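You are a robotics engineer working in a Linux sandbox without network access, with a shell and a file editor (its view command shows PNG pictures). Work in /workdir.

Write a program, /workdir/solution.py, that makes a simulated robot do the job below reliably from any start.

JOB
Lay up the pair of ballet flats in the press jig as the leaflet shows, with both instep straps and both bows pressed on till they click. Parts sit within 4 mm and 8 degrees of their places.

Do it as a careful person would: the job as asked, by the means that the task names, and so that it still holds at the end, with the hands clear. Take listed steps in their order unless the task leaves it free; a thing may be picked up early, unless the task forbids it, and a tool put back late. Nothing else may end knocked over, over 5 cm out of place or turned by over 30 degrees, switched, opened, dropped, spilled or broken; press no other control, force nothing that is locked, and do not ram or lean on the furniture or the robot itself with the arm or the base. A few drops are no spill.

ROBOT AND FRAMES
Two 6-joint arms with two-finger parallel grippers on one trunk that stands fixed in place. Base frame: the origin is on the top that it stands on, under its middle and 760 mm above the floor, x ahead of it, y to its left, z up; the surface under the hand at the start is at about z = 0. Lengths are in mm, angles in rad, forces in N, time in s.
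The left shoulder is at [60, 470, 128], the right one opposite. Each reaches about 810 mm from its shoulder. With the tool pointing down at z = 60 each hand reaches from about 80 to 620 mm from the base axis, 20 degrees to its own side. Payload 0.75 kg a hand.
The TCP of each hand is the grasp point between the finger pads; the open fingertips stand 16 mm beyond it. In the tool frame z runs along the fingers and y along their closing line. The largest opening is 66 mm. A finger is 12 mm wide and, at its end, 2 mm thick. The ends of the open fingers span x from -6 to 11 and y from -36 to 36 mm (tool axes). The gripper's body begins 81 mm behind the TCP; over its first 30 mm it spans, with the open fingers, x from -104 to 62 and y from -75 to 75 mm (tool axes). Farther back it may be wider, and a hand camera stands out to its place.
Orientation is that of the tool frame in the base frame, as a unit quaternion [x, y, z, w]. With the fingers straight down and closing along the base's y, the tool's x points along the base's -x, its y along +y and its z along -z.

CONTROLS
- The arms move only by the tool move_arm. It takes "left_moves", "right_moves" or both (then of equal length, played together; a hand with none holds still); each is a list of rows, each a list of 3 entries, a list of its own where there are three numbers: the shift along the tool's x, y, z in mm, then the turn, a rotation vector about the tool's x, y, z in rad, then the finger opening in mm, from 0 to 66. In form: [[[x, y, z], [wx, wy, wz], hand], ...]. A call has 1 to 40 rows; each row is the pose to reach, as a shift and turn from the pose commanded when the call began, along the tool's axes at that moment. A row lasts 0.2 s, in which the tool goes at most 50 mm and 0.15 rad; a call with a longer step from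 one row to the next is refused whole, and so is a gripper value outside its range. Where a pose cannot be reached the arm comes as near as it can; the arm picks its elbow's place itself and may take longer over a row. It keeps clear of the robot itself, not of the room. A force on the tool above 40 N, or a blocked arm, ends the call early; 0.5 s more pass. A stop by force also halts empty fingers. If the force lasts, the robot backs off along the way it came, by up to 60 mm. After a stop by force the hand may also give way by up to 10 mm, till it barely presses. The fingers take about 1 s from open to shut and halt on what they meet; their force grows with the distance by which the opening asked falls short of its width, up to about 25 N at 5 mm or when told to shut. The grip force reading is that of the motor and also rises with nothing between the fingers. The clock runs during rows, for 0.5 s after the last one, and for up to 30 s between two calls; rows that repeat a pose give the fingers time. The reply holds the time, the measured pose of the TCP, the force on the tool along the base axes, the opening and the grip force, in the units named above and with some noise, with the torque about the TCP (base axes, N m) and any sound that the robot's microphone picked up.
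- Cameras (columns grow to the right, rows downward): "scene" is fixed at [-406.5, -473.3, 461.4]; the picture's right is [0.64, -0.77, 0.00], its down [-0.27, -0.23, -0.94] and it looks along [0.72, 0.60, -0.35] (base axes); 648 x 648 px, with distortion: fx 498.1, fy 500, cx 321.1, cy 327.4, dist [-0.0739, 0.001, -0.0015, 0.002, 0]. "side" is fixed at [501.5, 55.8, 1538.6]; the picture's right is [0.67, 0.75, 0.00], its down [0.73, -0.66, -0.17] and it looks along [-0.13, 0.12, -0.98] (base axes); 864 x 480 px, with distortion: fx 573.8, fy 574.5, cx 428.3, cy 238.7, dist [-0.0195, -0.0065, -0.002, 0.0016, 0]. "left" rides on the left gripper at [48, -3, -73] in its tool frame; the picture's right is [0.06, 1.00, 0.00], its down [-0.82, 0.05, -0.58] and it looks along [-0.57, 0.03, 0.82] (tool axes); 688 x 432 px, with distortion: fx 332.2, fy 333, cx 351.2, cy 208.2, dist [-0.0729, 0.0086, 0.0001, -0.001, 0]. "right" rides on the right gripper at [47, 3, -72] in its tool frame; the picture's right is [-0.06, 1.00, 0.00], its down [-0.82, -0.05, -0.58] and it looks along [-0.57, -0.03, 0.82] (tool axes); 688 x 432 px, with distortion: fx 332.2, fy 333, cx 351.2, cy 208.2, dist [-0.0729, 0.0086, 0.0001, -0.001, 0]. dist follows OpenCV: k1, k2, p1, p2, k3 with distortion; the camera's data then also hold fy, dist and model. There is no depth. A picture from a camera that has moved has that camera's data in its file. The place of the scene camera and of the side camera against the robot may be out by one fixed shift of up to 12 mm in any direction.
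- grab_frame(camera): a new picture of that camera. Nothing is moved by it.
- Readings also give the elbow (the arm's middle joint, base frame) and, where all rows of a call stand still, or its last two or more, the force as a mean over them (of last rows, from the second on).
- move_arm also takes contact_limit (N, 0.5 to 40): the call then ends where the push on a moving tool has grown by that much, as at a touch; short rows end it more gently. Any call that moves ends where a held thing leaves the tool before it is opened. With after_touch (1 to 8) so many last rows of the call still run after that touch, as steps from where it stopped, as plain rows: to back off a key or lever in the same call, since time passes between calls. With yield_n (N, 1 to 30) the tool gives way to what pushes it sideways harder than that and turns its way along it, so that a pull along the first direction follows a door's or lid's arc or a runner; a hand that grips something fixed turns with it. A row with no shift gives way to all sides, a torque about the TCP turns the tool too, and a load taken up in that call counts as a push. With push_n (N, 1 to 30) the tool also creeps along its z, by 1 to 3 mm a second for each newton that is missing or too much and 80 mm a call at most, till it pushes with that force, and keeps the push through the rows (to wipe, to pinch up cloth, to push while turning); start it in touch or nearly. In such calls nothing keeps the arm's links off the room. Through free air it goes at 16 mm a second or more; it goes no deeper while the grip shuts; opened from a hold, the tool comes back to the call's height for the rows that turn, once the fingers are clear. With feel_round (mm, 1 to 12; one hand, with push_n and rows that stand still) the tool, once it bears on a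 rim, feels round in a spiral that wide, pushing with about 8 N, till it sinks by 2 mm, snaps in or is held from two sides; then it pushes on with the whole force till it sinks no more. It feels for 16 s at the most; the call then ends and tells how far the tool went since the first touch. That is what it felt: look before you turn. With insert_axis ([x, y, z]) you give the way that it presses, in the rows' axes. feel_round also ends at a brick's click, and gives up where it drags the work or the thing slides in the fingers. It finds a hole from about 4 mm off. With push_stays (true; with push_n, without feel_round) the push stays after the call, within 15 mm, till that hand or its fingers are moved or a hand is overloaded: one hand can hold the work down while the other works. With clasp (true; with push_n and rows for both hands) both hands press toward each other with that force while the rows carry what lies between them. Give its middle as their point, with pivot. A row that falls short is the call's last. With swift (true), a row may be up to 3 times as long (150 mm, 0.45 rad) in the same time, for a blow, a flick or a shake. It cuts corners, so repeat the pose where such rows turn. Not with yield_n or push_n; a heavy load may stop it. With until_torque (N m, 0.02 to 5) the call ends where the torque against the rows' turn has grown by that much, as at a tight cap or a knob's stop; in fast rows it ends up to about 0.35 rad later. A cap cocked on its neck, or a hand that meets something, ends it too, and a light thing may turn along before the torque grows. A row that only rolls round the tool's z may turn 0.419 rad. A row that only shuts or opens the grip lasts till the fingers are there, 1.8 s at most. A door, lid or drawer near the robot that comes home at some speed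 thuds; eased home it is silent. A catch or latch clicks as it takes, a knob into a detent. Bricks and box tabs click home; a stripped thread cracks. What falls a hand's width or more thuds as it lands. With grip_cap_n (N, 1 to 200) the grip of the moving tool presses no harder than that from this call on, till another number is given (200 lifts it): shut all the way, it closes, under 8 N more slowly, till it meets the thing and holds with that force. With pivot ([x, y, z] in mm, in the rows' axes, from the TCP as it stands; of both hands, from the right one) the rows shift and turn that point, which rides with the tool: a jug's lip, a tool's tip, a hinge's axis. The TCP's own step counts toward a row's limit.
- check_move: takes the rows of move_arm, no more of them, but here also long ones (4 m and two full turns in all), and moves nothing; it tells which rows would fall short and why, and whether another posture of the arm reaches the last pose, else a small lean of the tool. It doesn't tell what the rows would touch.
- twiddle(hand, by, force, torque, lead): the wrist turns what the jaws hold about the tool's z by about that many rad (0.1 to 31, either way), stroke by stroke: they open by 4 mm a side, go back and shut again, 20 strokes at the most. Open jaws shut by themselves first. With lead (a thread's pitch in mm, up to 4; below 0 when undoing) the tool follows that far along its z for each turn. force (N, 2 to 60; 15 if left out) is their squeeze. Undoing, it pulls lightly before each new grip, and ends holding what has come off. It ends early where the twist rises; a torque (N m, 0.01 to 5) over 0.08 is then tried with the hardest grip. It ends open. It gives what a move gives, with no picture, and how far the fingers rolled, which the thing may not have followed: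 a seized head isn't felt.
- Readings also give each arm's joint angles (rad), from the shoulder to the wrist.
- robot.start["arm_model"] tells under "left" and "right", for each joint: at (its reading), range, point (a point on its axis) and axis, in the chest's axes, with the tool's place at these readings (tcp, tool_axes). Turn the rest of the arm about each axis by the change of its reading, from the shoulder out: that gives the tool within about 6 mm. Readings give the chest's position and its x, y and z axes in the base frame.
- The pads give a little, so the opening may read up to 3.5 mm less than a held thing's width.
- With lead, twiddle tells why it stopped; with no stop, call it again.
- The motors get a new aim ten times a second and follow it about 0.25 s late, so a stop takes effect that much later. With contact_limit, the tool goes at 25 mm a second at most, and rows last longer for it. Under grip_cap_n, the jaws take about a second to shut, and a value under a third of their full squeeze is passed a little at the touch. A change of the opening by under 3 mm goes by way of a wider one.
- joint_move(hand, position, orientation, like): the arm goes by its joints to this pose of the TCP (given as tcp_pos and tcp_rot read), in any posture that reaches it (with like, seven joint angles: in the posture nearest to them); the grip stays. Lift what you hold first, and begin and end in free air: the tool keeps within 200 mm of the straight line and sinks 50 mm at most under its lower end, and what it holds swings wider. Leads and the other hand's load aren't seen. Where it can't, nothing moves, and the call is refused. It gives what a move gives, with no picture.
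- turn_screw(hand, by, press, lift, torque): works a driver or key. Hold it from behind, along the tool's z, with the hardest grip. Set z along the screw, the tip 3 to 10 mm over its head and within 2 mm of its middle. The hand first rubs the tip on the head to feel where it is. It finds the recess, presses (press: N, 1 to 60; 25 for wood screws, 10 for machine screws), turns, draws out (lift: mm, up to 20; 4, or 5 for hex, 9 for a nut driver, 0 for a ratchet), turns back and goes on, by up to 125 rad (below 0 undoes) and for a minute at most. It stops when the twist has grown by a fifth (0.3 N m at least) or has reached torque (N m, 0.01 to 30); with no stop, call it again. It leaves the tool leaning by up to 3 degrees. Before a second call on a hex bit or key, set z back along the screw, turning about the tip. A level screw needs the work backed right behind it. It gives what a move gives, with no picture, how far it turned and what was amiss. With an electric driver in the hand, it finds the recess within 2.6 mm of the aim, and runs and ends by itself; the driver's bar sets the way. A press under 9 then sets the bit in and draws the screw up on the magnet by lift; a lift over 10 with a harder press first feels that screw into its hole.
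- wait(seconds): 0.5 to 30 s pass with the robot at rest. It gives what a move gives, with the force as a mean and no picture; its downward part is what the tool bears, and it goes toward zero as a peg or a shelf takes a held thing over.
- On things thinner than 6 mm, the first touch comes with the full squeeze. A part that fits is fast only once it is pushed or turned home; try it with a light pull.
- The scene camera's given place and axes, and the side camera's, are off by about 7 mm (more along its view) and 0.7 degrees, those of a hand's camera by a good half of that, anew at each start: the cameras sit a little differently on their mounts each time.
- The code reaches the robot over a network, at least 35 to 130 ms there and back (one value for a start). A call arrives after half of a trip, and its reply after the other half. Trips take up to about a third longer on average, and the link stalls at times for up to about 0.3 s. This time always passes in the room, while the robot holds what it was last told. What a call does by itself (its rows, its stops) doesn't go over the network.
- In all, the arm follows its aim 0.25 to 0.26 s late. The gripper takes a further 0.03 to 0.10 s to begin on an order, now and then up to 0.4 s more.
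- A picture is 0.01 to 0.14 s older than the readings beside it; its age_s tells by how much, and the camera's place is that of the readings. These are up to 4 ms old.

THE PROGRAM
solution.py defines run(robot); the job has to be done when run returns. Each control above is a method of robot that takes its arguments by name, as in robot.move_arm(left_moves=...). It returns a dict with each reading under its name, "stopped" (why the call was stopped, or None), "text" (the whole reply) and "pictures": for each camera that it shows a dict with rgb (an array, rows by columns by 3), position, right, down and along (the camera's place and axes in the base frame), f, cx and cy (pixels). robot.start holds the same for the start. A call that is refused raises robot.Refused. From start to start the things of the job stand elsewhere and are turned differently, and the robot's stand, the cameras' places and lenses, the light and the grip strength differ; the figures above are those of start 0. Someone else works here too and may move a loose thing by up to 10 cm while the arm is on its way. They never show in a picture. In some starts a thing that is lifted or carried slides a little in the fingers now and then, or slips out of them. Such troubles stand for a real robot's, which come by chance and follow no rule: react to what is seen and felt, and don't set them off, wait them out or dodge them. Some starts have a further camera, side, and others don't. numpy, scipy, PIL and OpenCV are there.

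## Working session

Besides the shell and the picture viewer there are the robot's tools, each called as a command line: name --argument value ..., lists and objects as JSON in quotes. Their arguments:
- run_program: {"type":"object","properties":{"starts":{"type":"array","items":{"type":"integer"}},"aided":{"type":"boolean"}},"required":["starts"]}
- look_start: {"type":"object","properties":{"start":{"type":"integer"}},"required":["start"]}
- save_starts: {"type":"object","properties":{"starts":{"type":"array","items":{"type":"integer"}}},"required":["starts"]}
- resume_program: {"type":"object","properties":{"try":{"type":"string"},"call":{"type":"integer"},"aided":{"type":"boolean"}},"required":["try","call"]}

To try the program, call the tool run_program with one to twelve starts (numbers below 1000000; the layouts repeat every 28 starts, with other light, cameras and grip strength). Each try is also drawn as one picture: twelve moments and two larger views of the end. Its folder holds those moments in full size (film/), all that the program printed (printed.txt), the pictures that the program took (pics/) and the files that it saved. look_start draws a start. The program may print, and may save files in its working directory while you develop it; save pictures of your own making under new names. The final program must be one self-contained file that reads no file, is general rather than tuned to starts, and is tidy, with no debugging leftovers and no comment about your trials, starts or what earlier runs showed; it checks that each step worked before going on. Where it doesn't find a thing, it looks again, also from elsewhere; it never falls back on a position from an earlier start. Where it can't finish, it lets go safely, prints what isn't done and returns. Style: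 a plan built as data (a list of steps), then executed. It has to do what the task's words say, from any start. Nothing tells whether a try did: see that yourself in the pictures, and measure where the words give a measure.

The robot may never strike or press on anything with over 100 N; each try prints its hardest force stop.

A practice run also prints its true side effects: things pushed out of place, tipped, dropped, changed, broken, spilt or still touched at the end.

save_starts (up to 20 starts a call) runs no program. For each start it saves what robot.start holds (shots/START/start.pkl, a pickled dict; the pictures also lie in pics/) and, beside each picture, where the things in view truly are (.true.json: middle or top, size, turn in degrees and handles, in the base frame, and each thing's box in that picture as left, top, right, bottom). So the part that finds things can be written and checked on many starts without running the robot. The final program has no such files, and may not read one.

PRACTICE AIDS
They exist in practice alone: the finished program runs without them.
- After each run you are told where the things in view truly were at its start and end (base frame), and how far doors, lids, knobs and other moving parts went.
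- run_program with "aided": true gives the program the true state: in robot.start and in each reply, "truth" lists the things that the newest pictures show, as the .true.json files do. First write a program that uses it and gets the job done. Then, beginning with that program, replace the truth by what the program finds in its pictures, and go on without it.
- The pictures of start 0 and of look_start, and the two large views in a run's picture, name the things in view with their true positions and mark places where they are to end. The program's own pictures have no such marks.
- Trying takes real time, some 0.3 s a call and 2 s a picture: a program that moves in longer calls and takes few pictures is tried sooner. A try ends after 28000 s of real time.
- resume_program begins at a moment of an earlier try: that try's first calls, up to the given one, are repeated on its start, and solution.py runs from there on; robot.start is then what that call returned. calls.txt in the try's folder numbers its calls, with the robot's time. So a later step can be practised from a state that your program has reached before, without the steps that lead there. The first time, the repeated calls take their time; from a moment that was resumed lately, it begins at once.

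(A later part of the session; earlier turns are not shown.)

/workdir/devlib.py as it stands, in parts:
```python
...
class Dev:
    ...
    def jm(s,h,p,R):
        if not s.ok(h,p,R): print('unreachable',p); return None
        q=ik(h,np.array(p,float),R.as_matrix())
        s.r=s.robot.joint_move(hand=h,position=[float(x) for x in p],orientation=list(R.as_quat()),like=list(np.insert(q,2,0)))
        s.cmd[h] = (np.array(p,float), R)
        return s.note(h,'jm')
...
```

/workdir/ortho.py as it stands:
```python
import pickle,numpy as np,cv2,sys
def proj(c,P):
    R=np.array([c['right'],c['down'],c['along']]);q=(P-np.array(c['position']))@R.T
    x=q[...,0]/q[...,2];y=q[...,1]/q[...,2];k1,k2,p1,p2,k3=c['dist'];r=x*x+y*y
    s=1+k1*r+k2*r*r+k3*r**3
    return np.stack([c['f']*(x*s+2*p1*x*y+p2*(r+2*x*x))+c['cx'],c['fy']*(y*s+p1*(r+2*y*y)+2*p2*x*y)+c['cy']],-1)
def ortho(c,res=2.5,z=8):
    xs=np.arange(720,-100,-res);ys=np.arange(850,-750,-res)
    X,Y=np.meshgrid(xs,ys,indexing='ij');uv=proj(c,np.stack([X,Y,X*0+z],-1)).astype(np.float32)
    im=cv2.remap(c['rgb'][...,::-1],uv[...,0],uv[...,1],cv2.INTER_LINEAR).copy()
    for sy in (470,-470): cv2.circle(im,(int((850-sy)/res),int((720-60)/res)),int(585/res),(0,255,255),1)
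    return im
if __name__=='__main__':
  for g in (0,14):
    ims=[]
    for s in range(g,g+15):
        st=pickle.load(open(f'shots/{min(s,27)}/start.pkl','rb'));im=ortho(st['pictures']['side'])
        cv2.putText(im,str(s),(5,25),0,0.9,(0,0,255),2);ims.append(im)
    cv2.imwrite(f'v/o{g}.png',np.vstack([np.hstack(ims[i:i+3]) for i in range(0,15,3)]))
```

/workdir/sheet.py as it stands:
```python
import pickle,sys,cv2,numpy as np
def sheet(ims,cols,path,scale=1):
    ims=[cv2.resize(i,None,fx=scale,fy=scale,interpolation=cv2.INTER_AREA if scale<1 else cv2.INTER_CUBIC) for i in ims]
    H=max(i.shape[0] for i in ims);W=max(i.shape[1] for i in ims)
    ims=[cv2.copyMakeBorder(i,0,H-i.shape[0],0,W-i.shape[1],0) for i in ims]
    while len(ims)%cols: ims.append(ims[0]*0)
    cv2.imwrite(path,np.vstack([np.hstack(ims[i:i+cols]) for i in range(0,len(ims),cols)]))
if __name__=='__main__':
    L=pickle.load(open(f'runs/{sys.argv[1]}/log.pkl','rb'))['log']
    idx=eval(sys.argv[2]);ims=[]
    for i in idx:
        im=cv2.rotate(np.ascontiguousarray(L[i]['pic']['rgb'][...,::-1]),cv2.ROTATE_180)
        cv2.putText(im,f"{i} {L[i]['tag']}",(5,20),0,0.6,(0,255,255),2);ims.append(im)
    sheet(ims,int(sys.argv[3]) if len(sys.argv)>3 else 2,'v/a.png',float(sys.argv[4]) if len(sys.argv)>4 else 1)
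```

```bash
cd /workdir; python3 - <<'EOF'
import pickle
L=pickle.load(open('runs/006_start27/log.pkl','rb'))['log']
from itertools import groupby
print([(k,[i for i,_ in g]) for k,g in groupby(enumerate(L),lambda x:x[1]['tag'])])
EOF
python3 sheet.py 006_start27 "[1,2,5,7]" 2 1.4
```

```text
[('jig', [0, 1, 2, 3, 4, 5, 6, 7, 8, 9]), ('upper', [10, 11, 12, 13, 14, 15, 16, 17, 18, 19, 20, 21, 22]), ('sole', [23, 24, 25, 26, 27, 28, 29, 30, 31]), ('insole', [32, 33, 34, 35, 36, 37]), ('small', [38, 39, 40, 41, 42, 43, 44]), ('heel', [45, 46, 47, 48, 49]), ('strap', [50, 51, 52, 53, 54, 55, 56, 57]), ('bow', [58, 59, 60, 61, 62]), ('jig', [63, 64, 65, 66, 67, 68, 69, 70]), ('rupper', [71, 72, 73, 74]), ('rsole', [75, 76, 77, 78]), ('rinsole', [79, 80, 81, 82])]
```

View /workdir/v/a.png

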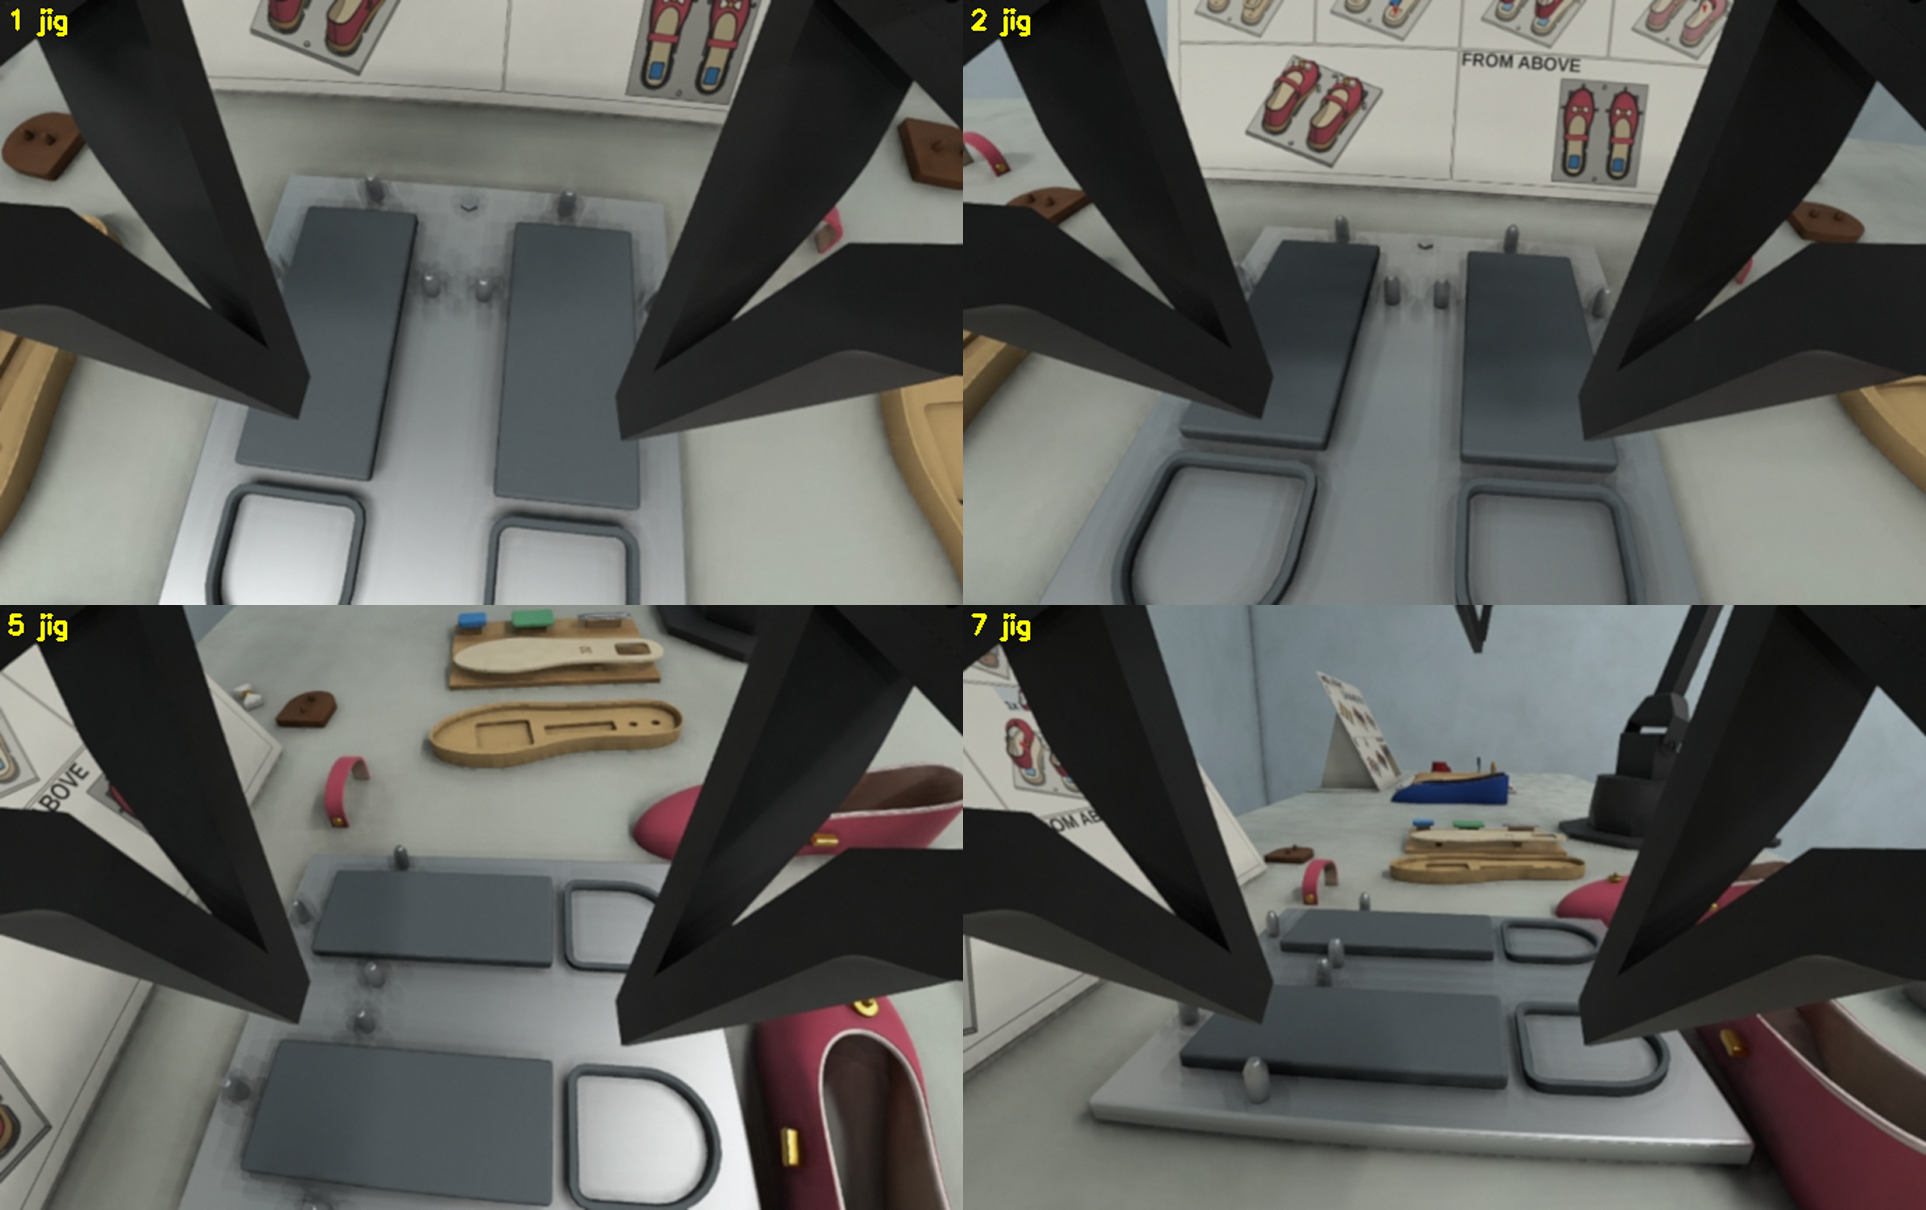

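```bash
cd /workdir; cat > rect.py <<'EOF'
import pickle,cv2,numpy as np
from ortho import proj
from sheet import sheet
def rect(pic,c,yaw,z,half,res=0.4,grid=10):
    # object frame: x along heading yaw (drawn to the right), y up
    xs=np.arange(-half[0],half[0],res);ys=np.arange(half[1],-half[1],-res)
    X,Y=np.meshgrid(xs,ys);a=np.radians(yaw)
    P=np.stack([c[0]+X*np.cos(a)-Y*np.sin(a),c[1]+X*np.sin(a)+Y*np.cos(a),X*0+z],-1)
    uv=proj(pic,P).astype(np.float32)
    im=cv2.remap(pic['rgb'][...,::-1],uv[...,0],uv[...,1],cv2.INTER_CUBIC).copy()
    for x in range(-half[0]//grid*grid,half[0],grid):
        for y in range(-half[1]//grid*grid,half[1],grid):
            cv2.circle(im,(int(round((x+half[0])/res)),int(round((half[1]-y)/res))),2 if x%50==0 and y%50==0 else 1,(0,0,255) if x==0 or y==0 else (255,0,0),-1)
    return im
if __name__=='__main__':
    L=pickle.load(open('runs/006_start27/log.pkl','rb'))['log']
    sheet([rect(L[0]['pic'],[320,0],0,14,(130,115),0.4),rect(L[5]['pic'],[320,0],0,14,(130,115),0.4),rect(L[63]['pic'],[320,0],0,14,(130,115),0.4),
       np.vstack([rect(L[28]['pic'],[299,212],175,10,(130,57)),rect(L[25]['pic'],[299,212],175,10,(130,57))]),
       np.vstack([rect(L[34]['pic'],[307,338],5,18,(130,57)),rect(L[32]['pic'],[307,338],5,18,(130,57))]),
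       np.vstack([rect(L[10]['pic'],[163,47],260,20,(130,57)),rect(L[14]['pic'],[163,47],260,20,(130,57))])],3,'v/a.png')
EOF
python3 rect.py
```

```text
(no output)
```

View /workdir/v/a.png

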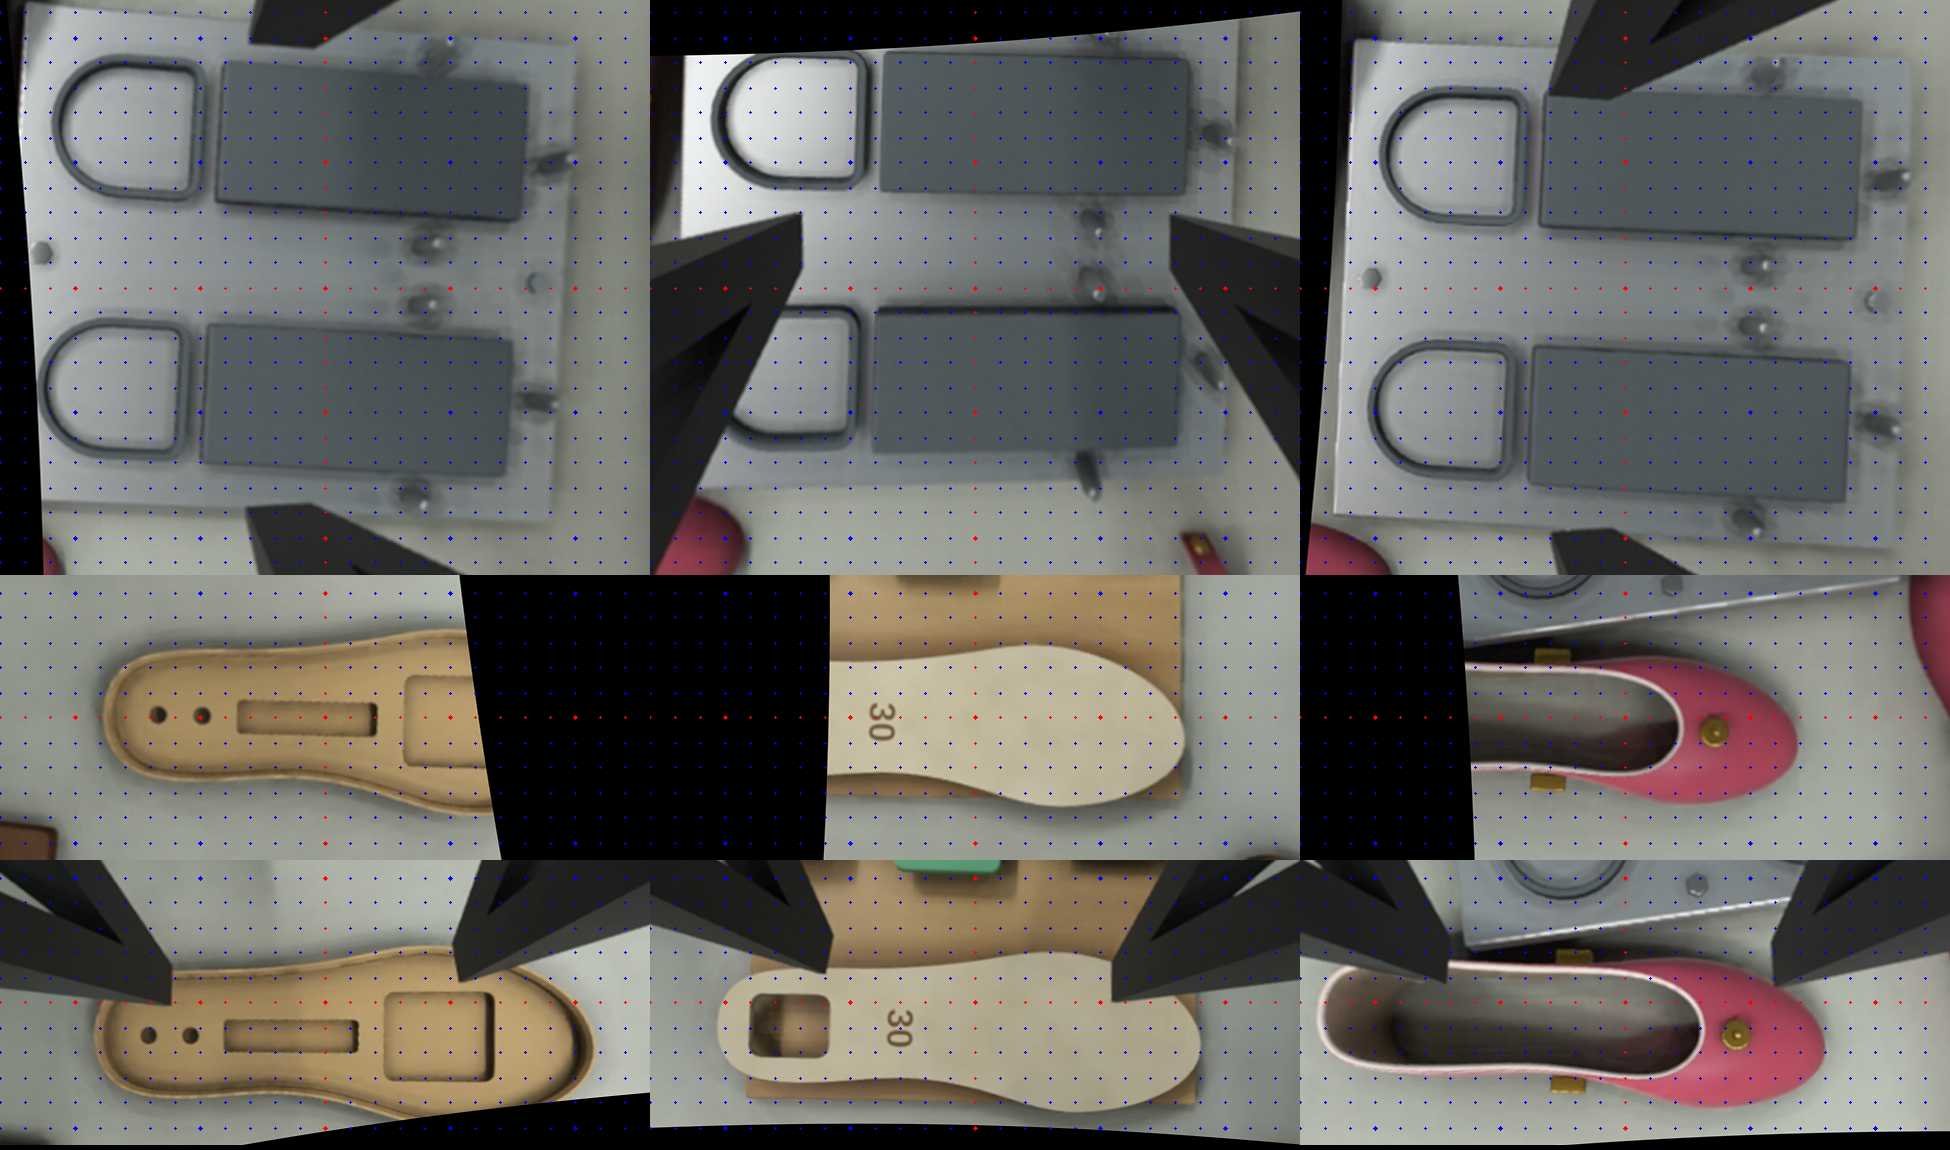

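```bash
mkdir -p /workdir/src; cd /workdir; cat > src/a_geom.py <<'EOF'
import cv2
import numpy as np
from scipy.interpolate import CubicSpline
from scipy.spatial.transform import Rotation


# ---------------------------------------------------------------- poses (4 x 4, mm)

def pose(position=(0, 0, 0), rotation=None):
    T = np.eye(4)
    T[:3, 3] = position
    if rotation is not None:
        T[:3, :3] = rotation
    return T


def rot_y(a):
    c, s = np.cos(a), np.sin(a)
    return np.array([[c, 0, s], [0, 1, 0], [-s, 0, c]])


def rot_z(a):
    c, s = np.cos(a), np.sin(a)
    return np.array([[c, -s, 0], [s, c, 0], [0, 0, 1]])


def flat(x, y, z=0.0, yaw=0.0):
    return pose((x, y, z), rot_z(yaw))


def inv(T):
    return pose(-T[:3, :3].T @ T[:3, 3], T[:3, :3].T)


def carry(T, points):
    return np.asarray(points, float) @ T[:3, :3].T + T[:3, 3]


def step_pose(step):
    """The pose that a shift and a rotation vector stand for."""
    return pose(step[:3], cv2.Rodrigues(np.array(step[3:6], float))[0])


def pose_step(T):
    return np.r_[T[:3, 3], Rotation.from_matrix(T[:3, :3]).as_rotvec()]


def skew(v):
    return np.array([[0, -v[2], v[1]], [v[2], 0, -v[0]], [-v[1], v[0], 0]])


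def adjoint(T):
    """Rewrites a small step in the frame T as a step in T's parent frame."""
    R = T[:3, :3]
    return np.block([[R, skew(T[:3, 3]) @ R], [np.zeros((3, 3)), R]])


def heading(T):
    return np.arctan2(T[1, 0], T[0, 0])


def lean(T):
    return np.arccos(np.clip(T[2, 2], -1, 1))


def wrap(a):
    return (a + np.pi) % (2 * np.pi) - np.pi


def unit(v):
    return v / np.maximum(np.linalg.norm(v, axis=-1, keepdims=True), 1e-9)
EOF
cat > src/c_mesh.py <<'EOF'


# ---------------------------------------------------------------- meshes

class Mesh:
    """Triangles of one material (and another on their backs), with the edges between them."""

    def __init__(self, points, faces, material, back=None, marks=True):
        self.points, self.faces = np.asarray(points, float), np.asarray(faces)
        self.material, self.back, self.marks = material, back or material, marks
        shared = {}
        for index, (a, b, c) in enumerate(self.faces):
            for i, j, third in ((a, b, c), (b, c, a), (c, a, b)):
                shared.setdefault((min(i, j), max(i, j)), []).append((index, third))
        self.edges = np.array(list(shared))
        self.edge_faces = np.array([[s[0][0], s[-1][0]] for s in shared.values()])
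        self.edge_third = np.array([s[0][1] for s in shared.values()])


def ring(outline, z):
    return np.c_[outline, np.broadcast_to(z, len(outline))]


def loft(rings, material, caps=(True, True), **options):
    """The surface through a row of closed rings that run anticlockwise, from the bottom up."""
    n, points, faces = len(rings[0]), list(np.vstack(rings)), []
    for k in range(len(rings) - 1):
        for i in range(n):
            a, b = k * n + i, k * n + (i + 1) % n
            faces += [(a, b, b + n), (a, b + n, a + n)]
    for wanted, k, order in zip(caps, (0, len(rings) - 1), (-1, 1)):
        if wanted:
            points.append(rings[k].mean(0))
            faces += [(k * n + i, k * n + (i + 1) % n, len(points) - 1)[::order] for i in range(n)]
    return Mesh(points, faces, material, **options)


def grown(outline, by):
    along = unit(unit(np.roll(outline, -1, 0) - outline) + unit(outline - np.roll(outline, 1, 0)))
    return outline + by * np.c_[along[:, 1], -along[:, 0]]


def slab(outline, bottom, top, material, bevel=0.0, **options):
    rings = [ring(outline, bottom), ring(outline, top - bevel)]
    if bevel:
        rings.append(ring(grown(outline, -bevel), top))
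    return loft(rings, material, **options)


def patch(outline, z, material):
    """A flat patch that stands for the shaded mouth of a pocket or hole."""
    return loft([ring(outline, z + 0.05)], material, caps=(False, True))


def rounded(length, width, radius, x=0.0, y=0.0, steps=3):
    corners = []
    for k, (sx, sy) in enumerate(((1, 1), (-1, 1), (-1, -1), (1, -1))):
        a = (k + np.linspace(0, 1, steps)) * np.pi / 2
        corners.append(np.c_[x + sx * (length / 2 - radius) + radius * np.cos(a),
                             y + sy * (width / 2 - radius) + radius * np.sin(a)])
    return np.vstack(corners)


def circle(radius, x=0.0, y=0.0, steps=12):
    a = np.arange(steps) * 2 * np.pi / steps
    return np.c_[x + radius * np.cos(a), y + radius * np.sin(a)]


def d_shape(length, width, radius, x=0.0, y=0.0):
    """A heel's outline: square in front, half round behind."""
    a = np.linspace(np.pi / 2, 3 * np.pi / 2, 17)
    back = np.c_[x - length / 2 + width / 2 * (1 + np.cos(a)), y + width / 2 * np.sin(a)]
    box = rounded(length, width, radius, x, y, 4)
    return np.vstack([box[:4], back, box[-4:]])


def smooth(knots, between=2):
    knots = np.asarray(knots, float)
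    curve = CubicSpline(np.arange(len(knots) + 1), np.vstack([knots, knots[:1]]), bc_type="periodic")
    return curve(np.arange(len(knots) * between) / between)


def mirrored(mesh):
    return Mesh(mesh.points * [1, -1, 1], mesh.faces[:, ::-1], mesh.material, mesh.back, mesh.marks)
EOF
cat > src/e_picture.py <<'EOF'


# ---------------------------------------------------------------- pictures and their edges

class Picture:
    """A camera's picture, balanced so that the bench is a plain grey."""

    def __init__(self, data, bench_colour=None):
        self.matrix = np.array([[data["f"], 0, data["cx"]], [0, data.get("fy", data["f"]), data["cy"]], [0, 0, 1]])
        self.dist = np.array(data.get("dist", np.zeros(5)), float)
        self.focal = data["f"]
        axes = Rotation.from_matrix(np.array([data["right"], data["down"], data["along"]]).T)
        self.given_pose = pose(data["position"], axes.as_matrix())
        rgb = np.asarray(data["rgb"], np.float32)
        self.size = np.array(rgb.shape[1::-1])
        self.bench_colour = self.find_bench_colour(rgb) if bench_colour is None else bench_colour
        self.rgb = rgb * (self.bench_colour.mean() / self.bench_colour).astype(np.float32)

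    @staticmethod
    def find_bench_colour(rgb):
        pixels = rgb[:rgb.shape[0] * 2 // 3:4, ::4].reshape(-1, 3)
        tints = tint(pixels)
        plain = (np.abs(tints) < 0.22).all(1) & (pixels.min(1) > 70) & (pixels.max(1) < 250)
        return np.median(pixels[plain], 0) if plain.sum() > 50 else np.ones(3)

    def pixels(self, points):
        """Where points, given in the camera's frame, show."""
        xy = points[..., :2] / np.maximum(points[..., 2:], 1e-3)
        x, y = np.moveaxis(np.clip(xy, -1.6, 1.6), -1, 0)
        k1, k2, p1, p2, k3 = self.dist
        r2 = x * x + y * y
        radial = 1 + r2 * (k1 + r2 * (k2 + r2 * k3))
        u = x * radial + 2 * p1 * x * y + p2 * (r2 + 2 * x * x)
        v = y * radial + p1 * (r2 + 2 * y * y) + 2 * p2 * x * y
        return np.stack([u, v], -1) * np.diag(self.matrix)[:2] + self.matrix[:2, 2]

    def rays(self, pixels):
        xy = cv2.undistortPoints(np.asarray(pixels, float).reshape(-1, 1, 2), self.matrix, self.dist)[:, 0]
        return np.c_[xy, np.ones(len(xy))]

    def shows(self, points, border=4):
        uv = self.pixels(points)
        return (points[..., 2] > 10) & (uv > border).all(-1) & (uv < self.size - 1 - border).all(-1)

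    def colours(self, points):
        uv = self.pixels(points).astype(np.float32)
        return cv2.remap(self.rgb, uv[..., 0], uv[..., 1], cv2.INTER_LINEAR, borderMode=cv2.BORDER_REPLICATE)


def tint(rgb):
    """Red and blue against green, as logarithms: nearly the same in light and shade."""
    return np.log((rgb[..., ::2] + 8) / (rgb[..., 1:2] + 8))


def likeness(tints, materials):
    """From 0 to 1: how well tints fit the materials with these numbers."""
    centre, spread = MATERIAL_TABLE[materials, :2], MATERIAL_TABLE[materials, 2:3]
    hue = unit(centre)
    off = tints - centre
    along = (off * hue).sum(-1, keepdims=True)
    looser = spread + 0.3 * np.linalg.norm(centre, axis=-1, keepdims=True)
    return np.exp(-0.5 * ((((off - along * hue) / spread) ** 2).sum(-1) + ((along / looser) ** 2)[..., 0]))


class View:
    """What a camera should see of some bodies, each given as (name, meshes, pose in the camera's frame)."""

    def __init__(self, picture, bodies):
        self.picture, self.pieces = picture, []
        for name, meshes, T in bodies:
            for mesh in meshes:
                points = carry(T, mesh.points)
                if (points[:, 2] > 10).any():
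                    self.pieces.append((name, mesh, points))

    def cast(self, rays):
        """The depth and the material that each ray meets first."""
        depth, material = np.full(len(rays), np.inf), np.full(len(rays), MATERIAL_NUMBER["bench"])
        for _, mesh, points in self.pieces:
            xy = points[:, :2] / np.maximum(points[:, 2:], 1e-3)
            near = np.flatnonzero(((rays[:, :2] >= xy.min(0)) & (rays[:, :2] <= xy.max(0))).all(1))
            if not len(near):
                continue
            a, b, c = points[mesh.faces].transpose(1, 0, 2)
            sides = np.stack([np.cross(a, b), np.cross(b, c), np.cross(c, a)])
            volume = (sides[0] * c).sum(1)
            shares = rays[near].astype(np.float32) @ (sides * np.sign(volume)[:, None]).transpose(0, 2, 1).astype(np.float32)
            reach = np.where(shares.min(0) >= 0, np.abs(volume) / np.maximum(shares.sum(0), 1e-9), np.inf)
            face = reach.argmin(1)
            reach = reach[np.arange(len(near)), face]
            first = reach < depth[near]
            depth[near[first]] = reach[first]
            material[near[first]] = np.where(volume[face[first]] < 0, MATERIAL_NUMBER[mesh.material], MATERIAL_NUMBER[mesh.back])
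        return depth, material

    def marks(self, wanted, spacing=5.0):
        """Points on the outlines of the wanted bodies that are in sight, with the materials on their two sides."""
        rows = []
        for piece, (name, mesh, points) in enumerate(self.pieces):
            if name not in wanted or not mesh.marks:
                continue
            a, b, c = points[mesh.faces].transpose(1, 0, 2)
            facing = ((np.cross(a, b) * c).sum(1) < 0)[mesh.edge_faces]
            outline = (facing[:, 0] != facing[:, 1]) | (mesh.edge_faces[:, 0] == mesh.edge_faces[:, 1])
            edges = np.flatnonzero(outline & (points[mesh.edges][..., 2] > 10).all(1))
            ends = points[mesh.edges[edges]]
            lengths = np.linalg.norm(np.diff(ends[..., :2] / ends[..., 2:], axis=1)[:, 0], axis=1) * self.picture.focal
            total = np.r_[0, np.cumsum(np.minimum(lengths, 600))]
            stations = np.arange(spacing / 2, total[-1], spacing)
            k = np.searchsorted(total, stations, side="right") - 1
            share = (stations - total[k]) / np.diff(total)[k]
            rows.append(np.c_[ends[k, 0] + share[:, None] * (ends[k, 1] - ends[k, 0]), unit(ends[k, 1] - ends[k, 0]),
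                              points[mesh.edge_third[edges[k]]], np.full(len(k), piece), edges[k], share])
        rows = np.vstack(rows + [np.zeros((0, 12))])
        rows = rows[self.picture.shows(rows[:, :3])]
        points, tangents = rows[:, :3], rows[:, 3:6]
        outward = np.cross(points, tangents)
        flip = np.where((outward * rows[:, 6:9]).sum(1) > 0, -1, 1)[:, None]
        rays = points / points[:, 2:]
        aside = np.c_[unit((outward * flip)[:, :2]), np.zeros(len(rays))] / self.picture.focal
        depth, material = self.cast(np.vstack([rays + aside * k for k in (-0.05, -1.5, 1.5, -5, 5)]))
        depth, material = depth.reshape(5, -1), material.reshape(5, -1)
        own = np.array([self.pieces[int(p)][0] for p in rows[:, 9]], object)
        finger = np.array([str(name).endswith("finger") for name in own], bool)
        keep = (depth[0] > points[:, 2] - 2.0) & (material[1] != material[2])
        keep &= finger | (material != MATERIAL_NUMBER["finger"]).all(0)
        return {"body": own[keep], "point": points[keep], "tangent": (tangents * flip)[keep],
                "inner": material[1, keep], "outer": material[2, keep], "source": rows[keep, 9:]}


def edge_strength(picture, points, tangents, inner, outer, reach):
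    """How much each pixel across the marks looks like their edge; also the marks' rays and normals."""
    rays = points / points[:, 2:]
    normals = np.c_[unit(np.cross(points, tangents)[:, :2]), np.zeros(len(rays))]
    along = np.c_[-normals[:, 1], normals[:, 0], normals[:, 2]] / picture.focal
    across = np.arange(-reach - 3, reach + 4)[None, :, None] / picture.focal
    line = rays[:, None] + normals[:, None] * across
    profile = sum(picture.colours(line + along[:, None] * k) for k in (-1.2, 0, 1.2)) / 3
    slope = (profile[:, 2:] - profile[:, :-2]) / 2
    size = np.linalg.norm(slope, axis=2)
    before, after = profile[:, 1:-5], profile[:, 5:-1]
    fit = (0.15 + likeness(tint(before), inner[:, None])) * (0.4 + likeness(tint(after), outer[:, None])) / 1.61
    expected = MATERIAL_TABLE[outer, 3] - MATERIAL_TABLE[inner, 3]
    brighter = np.sign(slope[:, 2:-2].sum(2))
    fit *= np.where((np.abs(expected) > 0.3)[:, None] & (brighter != np.sign(expected)[:, None]), 0.15, 1.0)
    low, middle, high = size[:, 1:-3], size[:, 2:-2], size[:, 3:-1]
    fit *= (middle >= low) & (middle > high) & picture.shows(line[:, 3:-3], 2)
    offsets = np.arange(-reach, reach + 1) + 0.5 * (low - high) / np.minimum(low - 2 * middle + high, -1e-6)
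    return fit * middle / (middle + 12) * (middle > 2.5), offsets, rays, normals


def find_edges(picture, points, tangents, inner, outer, reach):
    """For each mark the likeliest edge within reach pixels: its ray, its normal and a weight from 0 to 1."""
    strength, offsets, rays, normals = edge_strength(picture, points, tangents, inner, outer, reach)
    best = (strength * np.exp(-0.5 * (np.arange(-reach, reach + 1) / (0.8 * reach)) ** 2)).argmax(1)
    index = np.arange(len(best))
    weight = np.clip(strength[index, best] / 0.35, 0, 1)
    shift = np.where(weight > 0, offsets[index, best], 0)
    return rays + normals * shift[:, None] / picture.focal, normals, weight


def misfit(picture, points, rays, normals):
    """How many pixels the points lie off the edges found, and how that changes with a step of the points."""
    off = ((points / points[:, 2:] - rays) * normals).sum(1) * picture.focal
    pull = np.c_[normals[:, :2], -(normals[:, :2] * points[:, :2]).sum(1) / points[:, 2]] * picture.focal / points[:, 2:]
    return off, np.c_[pull, np.cross(points, pull)]
EOF
cat > src/b_colours.py <<'EOF'


# ---------------------------------------------------------------- materials

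# red and blue against green (logarithms), their spread, and the logarithm of the brightness against the bench
MATERIALS = {
    "bench": (0.00, 0.00, 0.10, 0.0),
    "plate": (0.00, 0.09, 0.10, -0.1),
    "rubber": (-0.07, 0.08, 0.10, -0.8),
    "finger": (0.02, 0.04, 0.12, -1.6),
    "heel": (0.45, -0.27, 0.10, -0.9),
    "sole": (0.24, -0.35, 0.09, -0.2),
    "pocket": (0.25, -0.37, 0.11, -0.55),
    "wood": (0.26, -0.32, 0.09, -0.25),
    "steel": (-0.04, 0.10, 0.14, -0.45),
    "cushion": (-0.46, -0.25, 0.12, -0.3),
    "insole": (0.08, -0.11, 0.07, 0.1),
    "window": (0.25, -0.33, 0.16, -0.5),
    "gel": (-0.80, 0.43, 0.16, -0.35),
    "pink": (0.85, 0.28, 0.14, -0.45),
    "lining": (0.25, -0.12, 0.16, -0.6),
    "piping": (0.16, 0.05, 0.14, 0.15),
    "gold": (0.26, -1.00, 0.20, -0.5),
    "ribbon": (0.03, 0.05, 0.08, 0.1),
}
MATERIAL_NUMBER = {name: number for number, name in enumerate(MATERIALS)}
MATERIAL_TABLE = np.array(list(MATERIALS.values()))
EOF
cat > lib.py <<'EOF'
import glob,pickle,sys,time,os
_src=''.join(open(f).read() for f in sorted(glob.glob('/workdir/src/*.py')))
exec(compile(_src,'/workdir/_all.py','exec'))
open('/workdir/_all.py','w').write(_src)
np.set_printoptions(precision=2,suppress=True,linewidth=200)
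from sheet import sheet
EOF
python3 sheet.py 006_start27 "[12,16,21,27,40,44,48,52,54,57,60,62]" 3 0.95
```

```text
(no output)
```

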